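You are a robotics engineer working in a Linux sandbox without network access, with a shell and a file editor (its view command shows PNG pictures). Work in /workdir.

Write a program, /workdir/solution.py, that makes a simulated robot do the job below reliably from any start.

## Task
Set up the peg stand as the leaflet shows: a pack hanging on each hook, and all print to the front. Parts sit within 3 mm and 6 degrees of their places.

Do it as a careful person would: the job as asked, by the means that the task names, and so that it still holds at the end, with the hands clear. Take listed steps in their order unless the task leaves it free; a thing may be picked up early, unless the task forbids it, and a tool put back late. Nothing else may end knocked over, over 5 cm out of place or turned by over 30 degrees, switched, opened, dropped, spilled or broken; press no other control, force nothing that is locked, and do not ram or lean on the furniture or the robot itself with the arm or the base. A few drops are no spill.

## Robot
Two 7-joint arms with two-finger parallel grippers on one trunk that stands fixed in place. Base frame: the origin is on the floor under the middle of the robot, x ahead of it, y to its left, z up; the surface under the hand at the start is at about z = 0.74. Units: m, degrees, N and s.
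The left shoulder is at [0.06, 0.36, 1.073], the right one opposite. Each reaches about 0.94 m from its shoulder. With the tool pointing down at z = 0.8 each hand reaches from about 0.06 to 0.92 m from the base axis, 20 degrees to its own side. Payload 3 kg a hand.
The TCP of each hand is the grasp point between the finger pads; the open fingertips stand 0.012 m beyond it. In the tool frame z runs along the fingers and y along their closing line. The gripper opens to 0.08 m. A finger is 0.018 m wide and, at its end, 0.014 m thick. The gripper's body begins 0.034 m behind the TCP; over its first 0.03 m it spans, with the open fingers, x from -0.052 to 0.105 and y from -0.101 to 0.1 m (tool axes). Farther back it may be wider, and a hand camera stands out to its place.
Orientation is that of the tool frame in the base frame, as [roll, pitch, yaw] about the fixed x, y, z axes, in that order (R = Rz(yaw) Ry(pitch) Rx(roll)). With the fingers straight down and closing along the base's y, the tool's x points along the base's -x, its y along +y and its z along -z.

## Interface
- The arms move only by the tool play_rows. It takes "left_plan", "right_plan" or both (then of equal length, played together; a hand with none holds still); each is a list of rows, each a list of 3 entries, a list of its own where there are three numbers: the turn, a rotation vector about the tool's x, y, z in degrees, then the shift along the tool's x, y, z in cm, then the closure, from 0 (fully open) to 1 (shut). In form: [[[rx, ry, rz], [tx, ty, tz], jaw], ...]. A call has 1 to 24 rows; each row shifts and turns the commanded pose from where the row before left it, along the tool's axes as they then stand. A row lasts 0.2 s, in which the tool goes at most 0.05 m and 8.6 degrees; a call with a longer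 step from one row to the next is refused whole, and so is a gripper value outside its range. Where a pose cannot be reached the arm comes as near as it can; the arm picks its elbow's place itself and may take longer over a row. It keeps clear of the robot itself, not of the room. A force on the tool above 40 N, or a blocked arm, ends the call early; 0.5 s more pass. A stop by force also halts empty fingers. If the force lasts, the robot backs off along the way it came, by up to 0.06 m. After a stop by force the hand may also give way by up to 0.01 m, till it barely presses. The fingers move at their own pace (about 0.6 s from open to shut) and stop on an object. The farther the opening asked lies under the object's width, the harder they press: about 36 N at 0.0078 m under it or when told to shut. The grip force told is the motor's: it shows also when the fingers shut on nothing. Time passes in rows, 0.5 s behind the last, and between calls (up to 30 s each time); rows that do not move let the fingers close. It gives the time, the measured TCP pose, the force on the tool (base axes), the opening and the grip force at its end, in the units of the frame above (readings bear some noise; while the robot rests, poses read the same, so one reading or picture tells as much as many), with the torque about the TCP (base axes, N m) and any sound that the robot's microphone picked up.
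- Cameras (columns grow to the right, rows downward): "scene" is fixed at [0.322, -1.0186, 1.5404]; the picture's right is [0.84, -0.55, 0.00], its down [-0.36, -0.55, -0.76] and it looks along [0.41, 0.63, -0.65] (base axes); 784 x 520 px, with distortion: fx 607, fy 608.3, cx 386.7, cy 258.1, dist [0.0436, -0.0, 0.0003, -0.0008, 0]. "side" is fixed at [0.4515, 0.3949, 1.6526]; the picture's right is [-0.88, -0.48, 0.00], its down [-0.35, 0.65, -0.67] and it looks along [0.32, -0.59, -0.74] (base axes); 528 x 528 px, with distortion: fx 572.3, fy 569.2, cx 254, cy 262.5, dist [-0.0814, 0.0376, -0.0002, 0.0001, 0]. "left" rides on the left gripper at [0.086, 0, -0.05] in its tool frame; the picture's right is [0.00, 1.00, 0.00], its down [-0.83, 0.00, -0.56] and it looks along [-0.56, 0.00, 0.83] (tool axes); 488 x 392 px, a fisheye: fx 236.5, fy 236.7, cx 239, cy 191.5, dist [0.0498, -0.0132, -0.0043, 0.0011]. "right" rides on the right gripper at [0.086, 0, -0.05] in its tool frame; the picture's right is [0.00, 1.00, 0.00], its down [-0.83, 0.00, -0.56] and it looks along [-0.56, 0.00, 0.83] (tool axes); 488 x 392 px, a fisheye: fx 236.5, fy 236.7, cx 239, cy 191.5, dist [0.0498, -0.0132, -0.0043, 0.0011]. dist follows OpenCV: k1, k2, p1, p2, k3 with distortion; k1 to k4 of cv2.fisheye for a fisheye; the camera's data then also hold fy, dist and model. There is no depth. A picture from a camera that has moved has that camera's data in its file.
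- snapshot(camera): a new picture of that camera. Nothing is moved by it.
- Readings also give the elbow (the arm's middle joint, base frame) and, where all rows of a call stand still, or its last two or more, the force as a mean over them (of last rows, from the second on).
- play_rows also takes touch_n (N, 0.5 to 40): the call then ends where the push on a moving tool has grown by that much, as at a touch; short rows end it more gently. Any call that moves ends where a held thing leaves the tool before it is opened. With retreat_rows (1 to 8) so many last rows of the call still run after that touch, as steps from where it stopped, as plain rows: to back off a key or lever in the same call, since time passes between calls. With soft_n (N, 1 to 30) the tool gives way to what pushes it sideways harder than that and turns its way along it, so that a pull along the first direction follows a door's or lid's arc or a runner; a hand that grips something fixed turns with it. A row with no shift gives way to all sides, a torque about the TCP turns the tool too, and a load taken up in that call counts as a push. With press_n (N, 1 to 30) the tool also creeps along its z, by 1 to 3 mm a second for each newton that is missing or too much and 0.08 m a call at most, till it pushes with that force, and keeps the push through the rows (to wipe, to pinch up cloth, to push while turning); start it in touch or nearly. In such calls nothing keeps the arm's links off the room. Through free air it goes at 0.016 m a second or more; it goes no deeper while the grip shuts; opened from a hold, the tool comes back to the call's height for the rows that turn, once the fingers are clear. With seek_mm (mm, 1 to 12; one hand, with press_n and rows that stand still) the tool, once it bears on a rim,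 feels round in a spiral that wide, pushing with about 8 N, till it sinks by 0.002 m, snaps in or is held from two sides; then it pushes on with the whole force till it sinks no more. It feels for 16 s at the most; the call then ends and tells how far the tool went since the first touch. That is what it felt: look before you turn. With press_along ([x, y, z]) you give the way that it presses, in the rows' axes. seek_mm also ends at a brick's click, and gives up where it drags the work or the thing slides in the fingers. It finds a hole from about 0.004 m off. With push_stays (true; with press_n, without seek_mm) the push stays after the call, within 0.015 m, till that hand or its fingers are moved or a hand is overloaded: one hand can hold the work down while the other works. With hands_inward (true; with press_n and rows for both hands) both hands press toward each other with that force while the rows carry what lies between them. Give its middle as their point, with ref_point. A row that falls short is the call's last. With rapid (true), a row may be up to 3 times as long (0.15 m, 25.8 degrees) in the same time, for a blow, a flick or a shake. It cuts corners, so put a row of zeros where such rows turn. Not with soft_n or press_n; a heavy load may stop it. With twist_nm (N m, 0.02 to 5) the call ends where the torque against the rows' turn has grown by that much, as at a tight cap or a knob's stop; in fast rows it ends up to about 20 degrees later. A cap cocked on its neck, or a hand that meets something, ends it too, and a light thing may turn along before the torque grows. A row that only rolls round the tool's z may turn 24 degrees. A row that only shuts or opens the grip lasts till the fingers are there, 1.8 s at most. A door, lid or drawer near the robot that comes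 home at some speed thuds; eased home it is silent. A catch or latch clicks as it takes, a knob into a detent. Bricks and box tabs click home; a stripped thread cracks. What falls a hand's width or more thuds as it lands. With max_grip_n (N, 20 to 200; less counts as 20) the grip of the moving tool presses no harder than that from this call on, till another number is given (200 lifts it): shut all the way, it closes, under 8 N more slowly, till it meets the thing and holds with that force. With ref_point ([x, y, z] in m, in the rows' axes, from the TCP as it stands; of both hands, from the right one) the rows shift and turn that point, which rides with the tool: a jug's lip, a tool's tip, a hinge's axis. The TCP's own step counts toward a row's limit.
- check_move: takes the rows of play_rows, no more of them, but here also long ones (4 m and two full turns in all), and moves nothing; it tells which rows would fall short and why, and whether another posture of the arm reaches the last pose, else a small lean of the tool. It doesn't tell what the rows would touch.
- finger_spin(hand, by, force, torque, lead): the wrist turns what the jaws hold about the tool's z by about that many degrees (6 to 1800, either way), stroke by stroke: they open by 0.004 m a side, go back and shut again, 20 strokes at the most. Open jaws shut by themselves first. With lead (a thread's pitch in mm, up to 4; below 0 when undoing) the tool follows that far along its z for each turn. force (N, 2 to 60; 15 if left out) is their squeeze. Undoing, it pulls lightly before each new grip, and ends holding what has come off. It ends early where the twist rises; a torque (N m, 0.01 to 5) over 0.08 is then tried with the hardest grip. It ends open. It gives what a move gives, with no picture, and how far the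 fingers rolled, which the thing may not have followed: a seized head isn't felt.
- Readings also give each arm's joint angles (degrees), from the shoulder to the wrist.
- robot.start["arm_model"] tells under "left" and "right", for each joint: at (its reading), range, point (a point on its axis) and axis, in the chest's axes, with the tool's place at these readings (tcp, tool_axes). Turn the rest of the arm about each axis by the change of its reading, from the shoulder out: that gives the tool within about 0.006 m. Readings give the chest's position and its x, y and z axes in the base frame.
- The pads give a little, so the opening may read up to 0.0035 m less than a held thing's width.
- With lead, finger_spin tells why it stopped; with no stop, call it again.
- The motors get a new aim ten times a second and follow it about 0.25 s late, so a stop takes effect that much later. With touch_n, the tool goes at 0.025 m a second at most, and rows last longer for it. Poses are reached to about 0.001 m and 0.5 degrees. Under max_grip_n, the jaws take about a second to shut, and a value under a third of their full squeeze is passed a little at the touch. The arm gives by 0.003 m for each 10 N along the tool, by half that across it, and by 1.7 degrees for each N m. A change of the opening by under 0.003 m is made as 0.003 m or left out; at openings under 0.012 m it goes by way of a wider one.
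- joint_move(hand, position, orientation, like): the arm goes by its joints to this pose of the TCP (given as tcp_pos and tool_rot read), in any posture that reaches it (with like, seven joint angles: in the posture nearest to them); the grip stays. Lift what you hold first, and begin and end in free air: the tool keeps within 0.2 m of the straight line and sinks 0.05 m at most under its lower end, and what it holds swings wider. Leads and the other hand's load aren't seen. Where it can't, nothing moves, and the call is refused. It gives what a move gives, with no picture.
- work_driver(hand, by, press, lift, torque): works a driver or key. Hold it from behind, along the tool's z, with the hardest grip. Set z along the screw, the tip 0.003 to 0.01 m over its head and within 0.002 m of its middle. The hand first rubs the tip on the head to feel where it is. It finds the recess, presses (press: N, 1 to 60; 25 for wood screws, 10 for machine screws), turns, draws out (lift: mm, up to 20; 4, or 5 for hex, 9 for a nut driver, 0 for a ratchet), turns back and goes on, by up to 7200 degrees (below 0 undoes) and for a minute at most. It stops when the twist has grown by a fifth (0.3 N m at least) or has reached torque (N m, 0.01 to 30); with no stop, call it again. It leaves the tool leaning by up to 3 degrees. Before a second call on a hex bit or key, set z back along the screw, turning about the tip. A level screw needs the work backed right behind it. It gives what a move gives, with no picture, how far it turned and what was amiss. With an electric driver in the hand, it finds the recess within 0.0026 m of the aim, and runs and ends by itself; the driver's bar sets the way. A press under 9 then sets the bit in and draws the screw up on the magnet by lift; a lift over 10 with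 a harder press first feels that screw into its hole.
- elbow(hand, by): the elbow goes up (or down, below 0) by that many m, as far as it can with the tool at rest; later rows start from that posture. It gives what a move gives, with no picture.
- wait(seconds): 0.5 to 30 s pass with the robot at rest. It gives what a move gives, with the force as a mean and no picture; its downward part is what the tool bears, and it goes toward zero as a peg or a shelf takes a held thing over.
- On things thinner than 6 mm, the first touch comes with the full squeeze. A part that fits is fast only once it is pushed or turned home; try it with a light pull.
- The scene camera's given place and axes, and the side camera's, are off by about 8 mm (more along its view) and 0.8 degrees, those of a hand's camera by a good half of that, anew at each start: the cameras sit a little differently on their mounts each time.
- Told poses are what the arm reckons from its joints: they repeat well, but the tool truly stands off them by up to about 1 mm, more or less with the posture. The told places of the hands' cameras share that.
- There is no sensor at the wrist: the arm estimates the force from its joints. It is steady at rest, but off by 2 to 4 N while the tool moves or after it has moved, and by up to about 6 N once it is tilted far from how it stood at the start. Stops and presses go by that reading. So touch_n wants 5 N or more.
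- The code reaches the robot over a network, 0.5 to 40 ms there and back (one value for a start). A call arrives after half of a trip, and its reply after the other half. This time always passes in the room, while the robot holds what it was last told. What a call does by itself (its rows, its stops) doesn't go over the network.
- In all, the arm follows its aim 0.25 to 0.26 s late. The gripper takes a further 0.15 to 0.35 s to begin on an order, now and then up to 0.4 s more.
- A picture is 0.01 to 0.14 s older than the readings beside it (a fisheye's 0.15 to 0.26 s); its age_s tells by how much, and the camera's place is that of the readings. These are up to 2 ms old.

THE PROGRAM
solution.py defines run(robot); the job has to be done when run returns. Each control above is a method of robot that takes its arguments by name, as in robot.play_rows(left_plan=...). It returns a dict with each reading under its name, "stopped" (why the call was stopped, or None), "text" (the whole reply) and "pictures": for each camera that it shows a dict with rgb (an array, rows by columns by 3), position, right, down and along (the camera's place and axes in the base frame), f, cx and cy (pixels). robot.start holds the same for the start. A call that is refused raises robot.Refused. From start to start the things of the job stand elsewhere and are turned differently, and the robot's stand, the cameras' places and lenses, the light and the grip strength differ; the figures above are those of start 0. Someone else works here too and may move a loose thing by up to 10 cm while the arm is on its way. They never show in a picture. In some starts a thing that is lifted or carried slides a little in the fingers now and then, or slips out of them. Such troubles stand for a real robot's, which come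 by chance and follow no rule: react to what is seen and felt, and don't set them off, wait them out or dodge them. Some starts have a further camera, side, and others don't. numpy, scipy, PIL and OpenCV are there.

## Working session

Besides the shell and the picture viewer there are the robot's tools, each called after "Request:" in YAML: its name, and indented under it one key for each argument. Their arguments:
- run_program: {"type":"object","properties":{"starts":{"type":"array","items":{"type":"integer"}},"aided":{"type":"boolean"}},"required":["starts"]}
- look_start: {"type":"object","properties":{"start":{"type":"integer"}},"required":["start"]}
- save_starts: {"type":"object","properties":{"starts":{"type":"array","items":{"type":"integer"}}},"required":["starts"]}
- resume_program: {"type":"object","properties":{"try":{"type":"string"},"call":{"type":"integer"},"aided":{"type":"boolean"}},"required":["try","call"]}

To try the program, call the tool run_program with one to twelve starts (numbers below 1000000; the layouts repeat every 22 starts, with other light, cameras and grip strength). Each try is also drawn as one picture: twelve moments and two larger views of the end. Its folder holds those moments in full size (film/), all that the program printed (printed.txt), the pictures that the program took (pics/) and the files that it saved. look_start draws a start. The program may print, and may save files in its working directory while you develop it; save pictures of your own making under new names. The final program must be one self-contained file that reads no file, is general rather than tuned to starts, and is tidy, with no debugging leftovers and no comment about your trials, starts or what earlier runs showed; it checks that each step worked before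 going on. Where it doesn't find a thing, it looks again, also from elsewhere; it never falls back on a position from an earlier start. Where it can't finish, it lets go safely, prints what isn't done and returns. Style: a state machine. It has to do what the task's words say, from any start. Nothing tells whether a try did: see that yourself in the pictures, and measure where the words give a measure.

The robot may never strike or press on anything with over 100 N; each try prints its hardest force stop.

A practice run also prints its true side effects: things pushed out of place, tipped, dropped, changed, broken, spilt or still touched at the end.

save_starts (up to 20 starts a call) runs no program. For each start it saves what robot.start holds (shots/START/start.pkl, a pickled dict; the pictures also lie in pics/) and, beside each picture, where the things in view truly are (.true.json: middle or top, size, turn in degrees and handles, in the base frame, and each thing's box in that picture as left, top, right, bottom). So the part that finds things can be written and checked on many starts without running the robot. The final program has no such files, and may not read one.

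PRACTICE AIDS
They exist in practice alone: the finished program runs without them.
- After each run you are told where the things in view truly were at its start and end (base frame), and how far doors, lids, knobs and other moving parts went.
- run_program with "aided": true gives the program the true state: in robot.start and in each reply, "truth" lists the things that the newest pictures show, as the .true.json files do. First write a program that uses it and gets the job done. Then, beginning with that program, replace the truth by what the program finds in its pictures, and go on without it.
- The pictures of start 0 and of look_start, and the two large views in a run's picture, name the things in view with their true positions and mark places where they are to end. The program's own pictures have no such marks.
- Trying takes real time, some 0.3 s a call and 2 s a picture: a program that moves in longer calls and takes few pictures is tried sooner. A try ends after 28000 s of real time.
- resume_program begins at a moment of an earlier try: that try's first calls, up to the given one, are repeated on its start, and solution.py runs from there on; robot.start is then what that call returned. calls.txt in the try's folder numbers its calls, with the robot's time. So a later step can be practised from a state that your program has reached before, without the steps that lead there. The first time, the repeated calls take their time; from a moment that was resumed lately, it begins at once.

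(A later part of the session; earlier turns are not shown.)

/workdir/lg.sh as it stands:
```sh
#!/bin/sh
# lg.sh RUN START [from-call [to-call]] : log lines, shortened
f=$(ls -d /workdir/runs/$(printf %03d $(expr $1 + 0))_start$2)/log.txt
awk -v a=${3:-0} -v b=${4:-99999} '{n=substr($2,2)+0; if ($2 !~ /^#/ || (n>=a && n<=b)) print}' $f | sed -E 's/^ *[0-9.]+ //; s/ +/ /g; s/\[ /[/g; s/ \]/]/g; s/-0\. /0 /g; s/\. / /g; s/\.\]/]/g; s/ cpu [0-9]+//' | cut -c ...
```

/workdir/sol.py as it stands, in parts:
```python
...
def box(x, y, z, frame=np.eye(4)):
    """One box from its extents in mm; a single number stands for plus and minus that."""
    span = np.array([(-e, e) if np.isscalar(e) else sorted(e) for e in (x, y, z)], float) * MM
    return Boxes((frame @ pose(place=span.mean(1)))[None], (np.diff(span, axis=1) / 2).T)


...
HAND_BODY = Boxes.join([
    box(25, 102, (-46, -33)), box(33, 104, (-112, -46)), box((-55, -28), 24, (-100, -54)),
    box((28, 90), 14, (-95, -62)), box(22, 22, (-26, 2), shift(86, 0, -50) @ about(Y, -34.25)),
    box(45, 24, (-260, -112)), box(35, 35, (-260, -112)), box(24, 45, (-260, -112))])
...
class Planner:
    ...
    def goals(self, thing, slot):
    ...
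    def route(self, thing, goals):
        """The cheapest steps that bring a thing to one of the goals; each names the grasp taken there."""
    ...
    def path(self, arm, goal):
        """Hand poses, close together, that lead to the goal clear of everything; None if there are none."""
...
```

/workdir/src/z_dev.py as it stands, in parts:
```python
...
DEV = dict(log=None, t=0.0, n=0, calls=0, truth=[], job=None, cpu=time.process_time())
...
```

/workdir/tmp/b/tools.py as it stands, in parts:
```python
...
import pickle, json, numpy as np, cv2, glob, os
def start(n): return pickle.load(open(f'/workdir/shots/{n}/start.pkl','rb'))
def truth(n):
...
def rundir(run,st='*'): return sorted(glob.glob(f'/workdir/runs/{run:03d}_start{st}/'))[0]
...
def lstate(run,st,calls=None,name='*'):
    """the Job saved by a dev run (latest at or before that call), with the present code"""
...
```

```bash
cd /workdir && cat > tmp/t.py <<'EOF'
import sys,time; sys.path.insert(0,'/workdir')
from tools import *
import re,io
cases=[(24,59),(24,56),(24,61),(24,46)][int(sys.argv[1])::2]
for run,st in cases:
    L=open(rundir(run,st)+'log.txt').readlines()
    for c in [int(l.split()[1][1:]) for l in L if ' PICK (' in l]:
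        out=[]
        for z in (-54,-45):
            m,job=lstate(run,st,c,'plan'); m.DEV['log']=f=io.StringIO()
            b=m.box((-55,-28),24,(-100,z)); m.HAND_BODY.poses[2]=b.poses[0]; m.HAND_BODY.halves[2]=b.halves[0]
            job.planner.route(job.task.thing,job.planner.goals(*job.task)); out.append(re.sub(r' +',' ',f.getvalue()[18:].strip()))
        print(st,c,job.task.thing.name,'same' if out[0]==out[1] else '\n   '+out[0][:200]+'\n   '+out[1][:200],flush=True)
EOF
(python3 tmp/t.py 0 > tmp/o1.txt 2>&1 & python3 tmp/t.py 1 > tmp/o2.txt 2>&1; wait); cat tmp/o1.txt tmp/o2.txt | grep -v same; cat tmp/o1.txt tmp/o2.txt | grep -c same; ./lg.sh 24 61 | grep -B7 -A12 "has slid" | grep -v measure | cut -c1-150
```

```text
59 72 hook 
   origin lean0 right x[ 0 2 22] from[ 0 -50 87] cam[0 9 5] | bar lean0 right
   origin lean0 right x[ 0 -7 20] from[ 0 17 98] cam[ 0 -10 2] | bar lean0 right
59 250 yellow pack 
   origin lean0 right y[-4 0 82] from[-12 0 99] cam[-10 0 -1] | prong lean0 right
   origin lean0 right y[-6 0 81] from[-37 0 93] cam[9 0 4] | prong lean0 right
59 432 red pack 
   origin lean0 right y[-5 0 82] from[-26 0 97] cam[-10 0 -3] | prong lean0 right
   origin lean0 right y[-6 0 81] from[-37 0 93] cam[-9 0 -4] | prong lean0 right
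59 471 blue pack 
   origin lean0 right y[-5 0 82] from[-26 0 97] cam[-10 0 -3] | prong lean0 right
   origin lean0 right y[-6 0 81] from[-37 0 93] cam[-9 0 -4] | prong lean0 right
61 183 hook 
   origin lean0 right x[ 0 -9 22] from[ 0 -64 77] cam[ 0 -8 -6] | rack lean0 right x[ 0 -5 22] from[ 0 -64 77] cam[0 8 6] | bar lean0 right
   origin lean0 right x[ 0 -9 22] from[ 0 -64 77] cam[ 0 -8 -6] | rack lean0 right x[ 0 -1 22] from[ 0 -64 77] cam[0 8 6] | bar lean0 right
61 234 hook 
   origin lean0 right x[ 0 -5 22] from[ 0 -64 77] cam[0 8 6] | bar lean0 right
   origin lean0 right x[ 0 -1 22] from[ 0 -64 77] cam[0 8 6] | bar lean0 right
61 281 red pack 
   origin lean0 right y[-5 0 82] from[-26 0 97] cam[-10 0 -3] | prong lean0 right
   origin lean0 right y[-6 0 81] from[-37 0 93] cam[-9 0 -4] | prong lean0 right
61 404 header 
   origin lean13 left x[ 0 126 64] from[ 0 21 98] cam[ 0 10 -2] | hand-over (0.6750 0.0300 0.8250)[0. 0. 0.] right x[ 0 -25 66] from[ 0 -53 85] cam[0 8 5] | posts lean0 right
   origin lean13 left x[ 0 126 64] from[ 0 21 98] cam[ 0 10 -2] | hand-over (0.6750 0.0300 0.8250)[0. 0. 0.] right x[ 0 0 68] from[ 0 -67 74] cam[0 7 7] | posts lean0 right
56 73 hook 
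   origin lean0 right x[ 0 -6 22] from[ 0 -50 87] cam[0 9 5] | bar lean0 right
   origin lean0 right x[ 0 2 22] from[ 0 -50 87] cam[0 9 5] | bar lean0 right
56 120 hook 
   origin lean0 right x[ 0 -5 22] from[ 0 -64 77] cam[0 8 6] | bar lean0 right
   origin lean0 right x[ 0 -1 22] from[ 0 -64 77] cam[0 8 6] | bar lean0 right
56 240 blue pack 
   origin lean0 right y[ 9 0 13] from[ 93 0 -37] cam[4 0 9] | table (0.7223 -0.5855 0.7497)[ 30. -90. 0.] right y[ 8 0 80] from[71 0 71] cam[ 7 0 -7] | table (0.6800 -0.6100 0.7400)[ 0. 0. -120.] right y
   origin lean0 right y[ 9 0 13] from[ 93 0 -37] cam[4 0 9] | table (0.7223 -0.5855 0.7497)[ 30. -90. 0.] right y[10 0 62] from[97 0 26] cam[-3 0 10] | table (0.6800 -0.6100 0.7400)[ 0. 0. -120.] right y
56 459 header 
   origin lean15 left x[ 0 126 64] from[ 0 21 98] cam[ 0 10 -2] | hand-over (0.6750 0.0300 0.8250)[0. 0. 0.] right x[ 0 -25 66] from[ 0 -53 85] cam[0 8 5] | posts lean0 right
   origin lean15 left x[ 0 126 64] from[ 0 21 98] cam[ 0 10 -2] | hand-over (0.6750 0.0300 0.8250)[0. 0. 0.] right x[ 0 0 68] from[ 0 -67 74] cam[0 7 7] | posts lean0 right
46 72 hook 
   origin lean0 right x[ 0 2 22] from[ 0 -50 87] cam[0 9 5] | bar lean0 right
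   origin lean0 right x[ 0 -7 20] from[ 0 17 98] cam[ 0 -10 2] | bar lean0 right
46 280 red pack 
   origin lean0 right y[-5 0 82] from[-26 0 97] cam[10 0 3] | prong lean0 right
   origin lean0 right y[-4 0 82] from[-12 0 99] cam[10 0 1] | prong lean0 right
46 462 yellow pack 
   origin lean0 right y[-7 0 81] from[-62 0 79] cam[-8 0 -6] | prong lean0 right
   origin lean0 right y[-8 0 80] from[-71 0 71] cam[-7 0 -7] | table (0.6000 -0.5400 0.7400)[ 0. 0. 90.] right y[-5 0 82] from[-26 0 97] cam[10 0 3] | prong lean0 right
30
#422 jaws left 0 {'max_grip_n': 200} -> 0.005 F [-6.5 -6 -3.6]
#422 PLAN ('header', None)
#422 route hand-over (0.6750 0.0300 0.8250)[0 0 0] right x[0 0 68] from[0 -67 74] cam[0 7 7] | posts lean0 right 
#422 HAND_OVER ('header', None)
#429 follow header [114, 115] True [1.14, 1.83] moved [0.3 4.5 -15.3 7.4 0 -0.2] ERR [1.3 -6.3 0.6] yaw 0.1 tilt 7.4/8
#429 follow header [114, 115] True [1.83, 1.83] moved [-0.1 -0.1 0 0 0 0] ERR [1.2 -6.5 0.7] yaw 0.1 tilt 7.4/8
#429 track header [114, 115] True moved [0.4 4.3 -15.3 7.4 0 -0.2] ERR [1.4 -6.5 0.6] yaw 0.1 tilt 7.4/8
#429 TROUBLE the header has slid in the fingers
#429 RECOVER ('header', None)
#434 follow header [116, 117] True [1.84, 1.86] moved [-0.1 0.1 -0.2 0.1 0 0] ERR [1.3 -7.4 0.4] yaw 0.1 tilt 7.5/8
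#434 track header [116, 117] True moved [0.1 0 -0.1 0.1 0 -0] ERR [1.5 -7.4 0.5] yaw 0.1 tilt 7.4/8
#434 CHOOSE ('header', None)
#434 PLAN ('header', None)
#434 route hand-over (0.6750 0.1000 0.9050)[0 0 0] right x[0 0 68] from[0 -67 74] cam[0 7 7] | posts lean0 right 
#434 HAND_OVER ('header', None)
#441 follow header [118, 119] True [1.91, 2.06, 1.94] moved [-0.2 6.2 -0.6 0.5 0 0] ERR [0.5 -1 0.8] yaw 0.4 tilt 0.4/0
#441 follow header [118, 119] True [1.94, 1.94] moved [-0.2 0.2 0.1 0 0 0] ERR [0.5 -0.5 0.9] yaw 0.4 tilt 0.3/0
#441 track header [118, 119] True moved [0.1 0.5 -0.8 0.4 0 0] ERR [0.8 -6.6 0.6] yaw 0.4 tilt 0.2/0
#445 follow header [120, 118, 119] True [2.05, 2.06] moved [-0.6 5.4 -0.4 0.2 0.1 0] ERR [0.2 -1.2 0.2] yaw 0.4 tilt 0.4/0
#449 follow header [121, 120, 118, 119] True [2.06] moved [0 0.2 0 0 0 0.1] ERR [0.2 -1.1 0.2] yaw 0.5 tilt 0.4/0
```

```bash
cd /workdir && wc -l src/*.py && cat build.sh && grep -n "tilt" src/f_planner.py | head -40
```

```text
   156 src/a_geometry.py
   197 src/b_shapes.py
   406 src/c_vision.py
   244 src/d_arm.py
   262 src/e_scene.py
   501 src/f_planner.py
   368 src/g_skills.py
   177 src/h_main.py
    80 src/x_base.py
    34 src/x_inject.py
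    25 src/x_survey.py
    42 src/x_t1.py
    34 src/x_t2.py
    52 src/x_t3.py
    20 src/x_t4.py
    12 src/x_t5.py
   143 src/z_dev.py
  2753 total
#!/bin/sh
# build.sh [dev [extra.py ...] | final | resume STATEFILE [extra.py ...]]
cd /workdir; cat src/[a-h]_*.py > sol.py
m=$1; [ -n "$1" ] && shift
if [ "$m" = dev ]; then cat sol.py src/z_dev.py "$@" > solution.py
elif [ "$m" = resume ]; then f=$1; shift; cat sol.py src/z_dev.py "$@" > solution.py
  python3 -c "
import base64,sys,os
f='$f'; _,n,st=os.path.basename(f)[:-4].split('_',2)
print('RESUME = (%r, %r, %d)'%(base64.b64encode(open(f,'rb').read()).decode(),st,int(n)))" >> solution.py
elif [ "$m" = final ]; then cp sol.py solution.py; fi
40:    tilts = (0, 10, -10, 20, -20, 30, -30, 40, -40, 50, -50, 60, -60)
42:    by_tab = [cornered(7, tilt, X) for tilt in tilts]
43:    by_half_tab = [(place + np.sign(tilt) * aside * -Y, tilt) for place, tilt in by_tab if abs(tilt) > 25 for aside in (4, 8)]
44:    return (grasps_of(HOOK, Y, 20, 34, [cornered(8.8, tilt, Y) for tilt in tilts])
46:            + grasps_of(HOOK, Y, 20, 32, [leaning(0, 0, z, tilt, back, Y) for z, back in ((-10, 7), (-10, 12), (10, 9))
47:                                          for tilt in all_round if abs(tilt) > 30], 0.3)
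48:            + grasps_of(HOOK, X, 14.6, 26, [leaning(0, 0, -6, tilt, back, X) for back in (7, 14)
49:                                            for tilt in all_round if 30 < abs(tilt) < 160], 0.3)
50:            + grasps_of(HOOK, Z, 49.5, 61, [leaning(-2.5, 0, -5, tilt, back, Z) for back in (7, 13)
51:                                            for tilt in all_round if abs(tilt) < 140], 0.8))
55:    broad = [leaning(x * np.sign(tilt), 0, z, tilt, 7, Y) for tilt in (0, 7, -7, 15, -15, -22, 30, -30, -38, 45, -45, 60, -60, 75, -75)
57:    broad += [leaning(x * np.sign(tilt), 0, z, tilt, 7, Y) for tilt in (90, -90, 112, -112, 135, -135, 155, -155)
59:    narrow = [leaning(0, -y * np.sign(tilt), z, tilt, 7, X) for tilt in (0, 22, -22, 45, -45, 65, -65, 90, -90, 115, -115, 140, -140)
60:              for y, z in ((0, 70), (10, 62), (10, 42), (10, 18)) if z > 20 or abs(tilt) > 80]
65:    top = [((0, y, HEADER_HEIGHT - 6 + max(abs(tilt) - 22, 0) / 5), tilt)
66:           for y in (0, 25, -25, 50, -50, -70, 126, -126) for tilt in (0, 12, -12, 22, -22, 32, -32, 42, -42, 50)]
67:    ends = [((0, side * 130, 35), -side * tilt) for side in (1, -1) for tilt in (60, 90, 120)]
68:    bottom = [((0, y, 6), 180 + tilt) for y in (100, -100) for tilt in (0, 30, -30)]
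83:    turns = np.array([tool((0, 0, 0), yaw, tilt) for yaw in range(0, 360, 15) for tilt in (-55, -45, -30, -15, 0, 15, 26, 34, 44, 55)])
105:    turns = np.array([tool((0, 0, 0), yaw, tilt) for yaw in range(0, 360, 30) for tilt in (-45, -30, -15, 0, 15)])
217:        """Free places on the table for the held thing, tilted as it is now, where it can well be taken again."""
248:        tilt = np.arccos(np.clip(-hands[:, 0, 2, 2], -1, 1)) / DEG
250:        cost = np.where(arm.kinematics.may_reach(hands).all(1) & (tilt < STEEPEST), 0.3 * (tilt / 45) ** 2 + ramp(tilt, 60, STEEPEST)
487:        turns = np.array([tool((0, 0, 0), yaw, tilt) for yaw in range(0, 360, 20) for tilt in (-30, -10, 10, 28)])
```

```bash
cd /workdir && cat src/a_geometry.py src/b_shapes.py
```

```text
"""Set up the peg stand: hooks on the bar, a pack on each hook, the header in the posts.

Every thing is found and measured by fitting its shape to the hand cameras' pictures.
A planner chooses grasps, set-downs and hand-overs, and a state machine runs the steps,
checks each one and goes back where a thing has moved, slid or fallen.

Poses are 4 x 4 matrices in the base frame, in metres. A thing's own axes are: x towards
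its back, y to its left as the robot faces its front, z up.
"""
import itertools
import math
from collections import Counter, namedtuple
from enum import Enum

import cv2
import numpy as np
from scipy import ndimage
from scipy.linalg import block_diag
from scipy.spatial.transform import Rotation

MM = 0.001
DEG = math.pi / 180
TABLE_Z = 0.74
X, Y, Z = np.eye(3)


# ---------------------------------------------------------------- poses

def turn(vector):
    """Rotation matrices from rotation vectors."""
    vector = np.asarray(vector, float)
    return Rotation.from_rotvec(vector.reshape(-1, 3)).as_matrix().reshape(vector.shape + (3,))


def turn_vector(matrix):
    """Rotation vectors from rotation matrices or poses."""
    matrix = matrix[..., :3, :3]
    return Rotation.from_matrix(matrix.reshape(-1, 3, 3)).as_rotvec().reshape(matrix.shape[:-1])


def pose(rotation=np.eye(3), place=(0, 0, 0)):
    place = np.asarray(place, float)
    result = np.zeros(np.broadcast_shapes(rotation.shape[:-2], place.shape[:-1]) + (4, 4))
    result[..., :3, :3], result[..., :3, 3], result[..., 3, 3] = rotation, place, 1
    return result


def shift(*millimetres):
    return pose(place=np.array(millimetres, float) * MM)


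def about(axis, degrees):
    return pose(turn(np.multiply.outer(np.multiply(degrees, DEG), axis)))


def inverse(frame):
    back = np.swapaxes(frame[..., :3, :3], -1, -2)
    return pose(back, -(back @ frame[..., :3, 3:])[..., 0])


def transform(frame, points):
    """Points (n, 3) of one or many poses, in the frame that the poses are given in."""
    return points @ np.swapaxes(frame[..., :3, :3], -1, -2) + frame[..., None, :3, 3]


def moved(frame, offset):
    return pose(frame[..., :3, :3], frame[..., :3, 3] + offset)


def nudged(frame, step, pivot):
    """The pose shifted by step[:3] and turned by step[3:] about a point, in base axes."""
    rotation = turn(step[..., 3:])
    arm = (rotation @ (frame[..., :3, 3] - pivot)[..., None])[..., 0]
    return pose(rotation @ frame[..., :3, :3], pivot + arm + step[..., :3])


def length(vectors):
    return np.linalg.norm(vectors, axis=-1)


def unit(vectors):
    return vectors / (length(vectors)[..., None] + 1e-12)


def angle_between(first, second):
    """The turn from one pose to another, in degrees."""
    trace = (first[..., :3, :3] * second[..., :3, :3]).sum((-1, -2))
    return np.arccos(np.clip((trace - 1) / 2, -1, 1)) / DEG


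def swing(start, end):
    """The shortest turn from one direction to another, as a rotation vector."""
    normal = np.cross(start, end)
    return unit(normal) * np.arctan2(length(normal), (start * end).sum(-1))[..., None]


def heading(frame):
    return math.atan2(frame[1, 0], frame[0, 0]) / DEG


class Boxes(namedtuple("Boxes", "poses halves")):
    """Oriented boxes: the poses of their middles and their half sizes."""

    def at(self, frame):
        return Boxes(frame[..., None, :, :] @ self.poses, self.halves)

    @staticmethod
    def join(groups):
        groups = [Boxes(np.zeros((0, 4, 4)), np.zeros((0, 3)))] + list(groups)
        return Boxes(*(np.concatenate(parts) for parts in zip(*groups)))

    def local(self, points):
        return transform(inverse(self.poses), points)

    def contain(self, points):
        return (abs(self.local(points)) < self.halves[:, None]).all(-1).any(0)

    def lowest(self):
        return (self.poses[:, 2, 3] - (abs(self.poses[:, 2, :3]) * self.halves).sum(1)).min()

    def entry(self, eye, offsets):
        """Where the rays eye + t * offsets first meet a box, as t."""
        start = self.local(eye[None])
        slope = 1 / (offsets @ self.poses[:, :3, :3] + 1e-15)
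        middle, spread = -start * slope, (self.halves[:, None] - 0.05 * MM) * abs(slope)
        near, far = (middle - spread).max(-1), (middle + spread).min(-1)
        return np.where((far > near) & (near > 0), near, np.inf).min(0, initial=np.inf)

    def clearance(self, others, limit=0.04):
        """For each set (first axis) of these boxes, a lower bound of the gap to the others."""
        poses = self.poses.reshape((-1,) + self.poses.shape[-3:])
        halves = np.broadcast_to(self.halves, poses.shape[:2] + (3,))
        result = np.full(len(poses), limit)
        centres = others.local(poses[..., :3, 3].reshape(-1, 3))
        outside = length(np.maximum(abs(centres) - others.halves[:, None], 0))
        other, own = np.nonzero(outside < length(halves).ravel() + limit)
        a, b = others.halves[other], halves.reshape(-1, 3)[own]
        t = centres[other, own]
        r = np.swapaxes(others.poses[other, :3, :3], 1, 2) @ poses.reshape(-1, 4, 4)[own, :3, :3]
        s = abs(r)
        gap = np.maximum((abs(t) - a - np.einsum("nij,nj->ni", s, b)).max(1),
                         (abs(np.einsum("ni,nij->nj", t, r)) - b - np.einsum("ni,nij->nj", a, s)).max(1))
        for i, j in itertools.product(range(3), repeat=2):
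            i1, i2, j1, j2 = (i + 1) % 3, (i + 2) % 3, (j + 1) % 3, (j + 2) % 3
            size = np.hypot(r[:, i1, j], r[:, i2, j])
            apart = (abs(t[:, i2] * r[:, i1, j] - t[:, i1] * r[:, i2, j]) - a[:, i1] * s[:, i2, j]
                     - a[:, i2] * s[:, i1, j] - b[:, j1] * s[:, i, j2] - b[:, j2] * s[:, i, j1])
            gap = np.where(size > 0.05, np.maximum(gap, apart / (size + 1e-9)), gap)
        np.minimum.at(result, own // poses.shape[1], gap)
        return result


def box(x, y, z, frame=np.eye(4)):
    """One box from its extents in mm; a single number stands for plus and minus that."""
    span = np.array([(-e, e) if np.isscalar(e) else sorted(e) for e in (x, y, z)], float) * MM
    return Boxes((frame @ pose(place=span.mean(1)))[None], (np.diff(span, axis=1) / 2).T)


# ---------------------------------------------------------------- shapes

def scatter(count):
    """Evenly spread points in the square from -1 to 1."""
    steps = np.arange(count)[:, None] + 0.5
    return np.hstack([steps / count, steps * 0.6180339887 % 1]) * 2 - 1


class Shape:
    """A rigid shape with what is needed to find it: coloured surface points and edge points.

    parts: (box, colour or None if it varies); rods: (from, to, radius) in mm; prints: (box, colour) that recolour
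    the surface inside them; rests: the turns in which it can stand or lie on a level top;
    flips: the turns that only its print gives away.
    """

    def __init__(self, parts, prints=(), rods=(), rod_colour=None, rests=(np.eye(4),), flips=(), spacing=2.0, points=500):
        self.flips = np.array([np.eye(4), *flips])
        self.blocks = Boxes.join(part for part, _ in parts)
        self.shiny = Boxes.join(part for part, colour in parts if not colour)
        parts = parts + [(self._round_rod(*rod), rod_colour) for rod in rods]
        self.solid = Boxes.join(part for part, _ in parts)
        signs = np.array(list(itertools.product((-1, 1), repeat=3)))
        self.corners = transform(self.solid.poses, signs * self.solid.halves[:, None]).reshape(-1, 3)
        self.rests = np.array([moved(rest, -Z * min(transform(rest, self.corners)[:, 2].min(), 0)) for rest in rests])
        self._cover(parts, prints, points)
        self._outline(rods, spacing * MM)
        self.radius = length(self.corners - self.middle).max()

    @staticmethod
    def _round_rod(start, end, radius):
        start, end = np.array(start) * MM, np.array(end) * MM
        frame = pose(turn(swing(Z, unit(end - start))), (start + end) / 2)
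        return box(0.7 * radius, 0.7 * radius, length(end - start) / 2 / MM, frame)

    def _cover(self, parts, prints, count):
        faces = [(frame, half, axis, side, colour) for (((frame,), (half,)), colour) in parts
                 for axis in range(3) for side in (-1, 1) if colour]
        areas = [4 * half.prod() / half[axis] for _, half, axis, _, _ in faces]
        columns = []
        for (frame, half, axis, side, colour), area in zip(faces, areas):
            n = max(3, round(count * area / sum(areas)))
            across = sorted(set(range(3)) - {axis}, key=lambda k: -half[k])
            local = np.full((n, 3), float(side))
            local[:, across] = scatter(n)
            columns.append((transform(frame, local * half), np.tile(side * frame[:3, axis], (n, 1)),
                            np.full(n, area / n), np.full(n, colour, object)))
        points, normals, areas, colours = map(np.concatenate, zip(*columns))
        for region, colour in prints:
            colours[region.contain(points)] = colour
        bare = ~self.blocks.contain(points + 0.1 * MM * normals)
        self.points, self.normals, self.areas = points[bare], normals[bare], areas[bare]
        self.palette = sorted(set(colours[bare]))
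        self.colours = np.array([self.palette.index(colour) for colour in colours[bare]])
        self.middle = np.average(self.points, axis=0, weights=self.areas)

    def _outline(self, rods, spacing):
        columns = []

        def along(start, end):
            n = max(2, round(length(end - start) / spacing))
            return start + np.outer((np.arange(n) + 0.5) / n, end - start)

        def add(points, direction, outward, radius=0.0):
            columns.append((points, *(np.tile(way, (len(points), 1)) for way in (unit(direction), outward)),
                            np.full(len(points), radius)))

        for frame, half in zip(*self.blocks):
            for axis, u, v in itertools.product(range(3), (-1, 1), (-1, 1)):
                a, b, c = (frame[:3, (axis + k) % 3] * half[(axis + k) % 3] for k in range(3))
                middle = frame[:3, 3] + u * b + v * c
                points = along(middle - a, middle + a)
                filled = sum(self.blocks.contain(points + 0.1 * MM * (i * unit(b) + j * unit(c)))
                             for i in (-1, 1) for j in (-1, 1))
                add(points[filled == 1], a, u * unit(b) + v * unit(c))
        for start, end, radius in rods:
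            start, end = np.array(start) * MM, np.array(end) * MM
            for side in (radius, -radius):
                add(along(start, end), end - start, np.zeros(3), side * MM)
        self.edge_points, self.edge_ways, self.edge_outwards, self.edge_radii = map(np.concatenate, zip(*columns))
        self.spacing = spacing


HOOK_PITCH = 85
BASE_TOP = 12
BAR_TOP = 164
POST_TOP = 216
SLOT_FLOOR = 200.4
RACK_PITCH = 65
RACK_TOP = 50
PRONG_DROP = 21.8
PRONG_REACH = 67.5
PRONG_SAG = 1.2
PACK_HEIGHT = 106.2
HOLE_MIDDLE = 91.3
HANG_HEIGHT = 96.2
HOLE_TOP = 98.5
PACK_AHEAD = 35
HEADER_HALF = 140
HEADER_HEIGHT = 70
HOLDER_FLOOR = 6
HOLDER_TOP = 21

LYING = [about(Y, 90), about(Y, -90), about(X, 90), about(X, -90)]

FRAME = Shape(
    [(box((-110.4, 30), 150.2, (5.4, BASE_TOP)), "dark"), (box(3.1, 127.6, (136.3, BAR_TOP)), None)]
    + [(part, "dark") for side in (-1, 1) for part in (
        box(7.6, (127.6 * side, 146.8 * side), (BASE_TOP, SLOT_FLOOR)),
        box((2.3, 7.6), (127.6 * side, 146.8 * side), (SLOT_FLOOR, POST_TOP)),
        box((-7.6, -2.3), (127.6 * side, 146.8 * side), (SLOT_FLOOR, POST_TOP)),
        box(2.3, (140.5 * side, 146.8 * side), (SLOT_FLOOR, POST_TOP)))]
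    + [(box(3, (10.9 * side, 16.5 * side), (BAR_TOP, 171.5), shift(0, k * HOOK_PITCH, 0)), "dark")
       for k in (-1, 0, 1) for side in (-1, 1)],
    spacing=2.5, points=1200)

RACK = Shape([(box(20, 105, (0, 5)), "brown"), (box(3, 90, (5, RACK_TOP)), "brown")], spacing=3)

HOOK = Shape(
    [(box(3.3, 9.8, (4.8, 19.8)), "white"), (box(7.3, 9.9, (0, 4.8)), "white"),
     (box((-7.3, -3.5), 9.9, (-29.7, 0)), "white"), (box((3.4, 7.3), 9.9, (-19, 0)), "white")],
    rods=[((-7.3, 0, -PRONG_DROP), (-56, 0, -PRONG_DROP), 1.2), ((-56, 0, -PRONG_DROP), (-PRONG_REACH, 0, -18), 1.2)],
    rod_colour="label", rests=[np.eye(4), about(Y, -150), about(Y, 90)] + LYING[2:], spacing=1.2, points=450)

PACKS = {colour: Shape(
    [(box(9.7, 22.6, (0, 78.2)), colour), (box(1.1, 22.6, (78.2, 86.4)), colour), (box(1.1, 22.6, (HOLE_TOP, PACK_HEIGHT)), colour)]
    + [(part, colour) for side in (-1, 1) for part in (
        box(1.1, (7.9 * side, 22.6 * side), (86.4, HOLE_TOP)),
        box(1.1, (0, 10 * side), (0, 4.5), shift(0, 0, HOLE_TOP) @ about(X, -27 * side)))],
    prints=[(box((9.6, 11), 23, (0, 78.2)), "label")], rests=[np.eye(4)] + LYING, flips=[about(Z, 180)], points=700)
    for colour in ("red", "blue", "yellow")}


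def header_board(bottom):
    """The header's part and its prints, with its lower edge at that height."""
    base = shift(0, 0, bottom)
    return ([(box(2, HEADER_HALF, (0, HEADER_HEIGHT), base), "pale")],
            [(box((-3, -1.9), HEADER_HALF, (0, HEADER_HEIGHT), base), "pink"), (box((-3, -1.9), 114, (39, 60), base), "title")])


HEADER = Shape(*header_board(0), rests=LYING[:2], spacing=3, points=1000,
               flips=[about(Z, 180)] + [shift(0, 0, HEADER_HEIGHT) @ about(axis, 180) for axis in (X, Y)])

HOLDER_PARTS = [(box(15, 160, (0, HOLDER_FLOOR)), "brown")] + [
    (box((2.5 * side, 8 * side), 146, (HOLDER_FLOOR, HOLDER_TOP)), "brown") for side in (-1, 1)]
HOLDER = Shape(HOLDER_PARTS, spacing=4)
FULL_HOLDER = Shape(HOLDER_PARTS + header_board(HOLDER_FLOOR)[0], header_board(HOLDER_FLOOR)[1], spacing=4, points=1200)

LEAFLET = Shape([(box((0, 3), 210, (0, 300), shift(0, 0, 4) @ about(Y, 30)), "paper"), (box((0, 190), 210, (0, 3)), None)],
                spacing=8, points=900)

FINGERTIP = 12
FINGER_HALF = 9
HAND_BODY = Boxes.join([
    box(25, 102, (-46, -33)), box(33, 104, (-112, -46)), box((-55, -28), 24, (-100, -54)),
    box((28, 90), 14, (-95, -62)), box(22, 22, (-26, 2), shift(86, 0, -50) @ about(Y, -34.25)),
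    box(45, 24, (-260, -112)), box(35, 35, (-260, -112)), box(24, 45, (-260, -112))])


def finger_boxes(width):
    """The fingers in the tool's frame, the jaws being that far apart."""
    inner = width / 2 / MM
    return Boxes.join(part for side in (-1, 1) for part in (
        box(FINGER_HALF, (side * inner, side * (inner + 14)), (-10, FINGERTIP)),
        box(10.5, (side * (inner + 1), side * (inner + 21)), (-22, -10)),
        box(10.5, (side * (inner + 8), side * (inner + 28)), (-36, -22))))


def hand_boxes(width):
    return Boxes.join([finger_boxes(width), HAND_BODY])


class Thing:
    """A thing in the room; its pose is None while its place is not known."""

    def __init__(self, name, shape):
        self.name, self.shape = name, shape
        self.pose = self.last_pose = self.carrier = None
        self.is_dim = False

    def lose(self):
        if self.pose is not None:
            self.pose, self.last_pose = None, self.pose

    @property
    def middle(self):
        return transform(self.pose, self.shape.middle[None])[0]

    @property
    def outline(self):
        return transform(self.pose, self.shape.corners[::3])

    @property
    def solid(self):
        return self.shape.solid.at(self.pose)
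```

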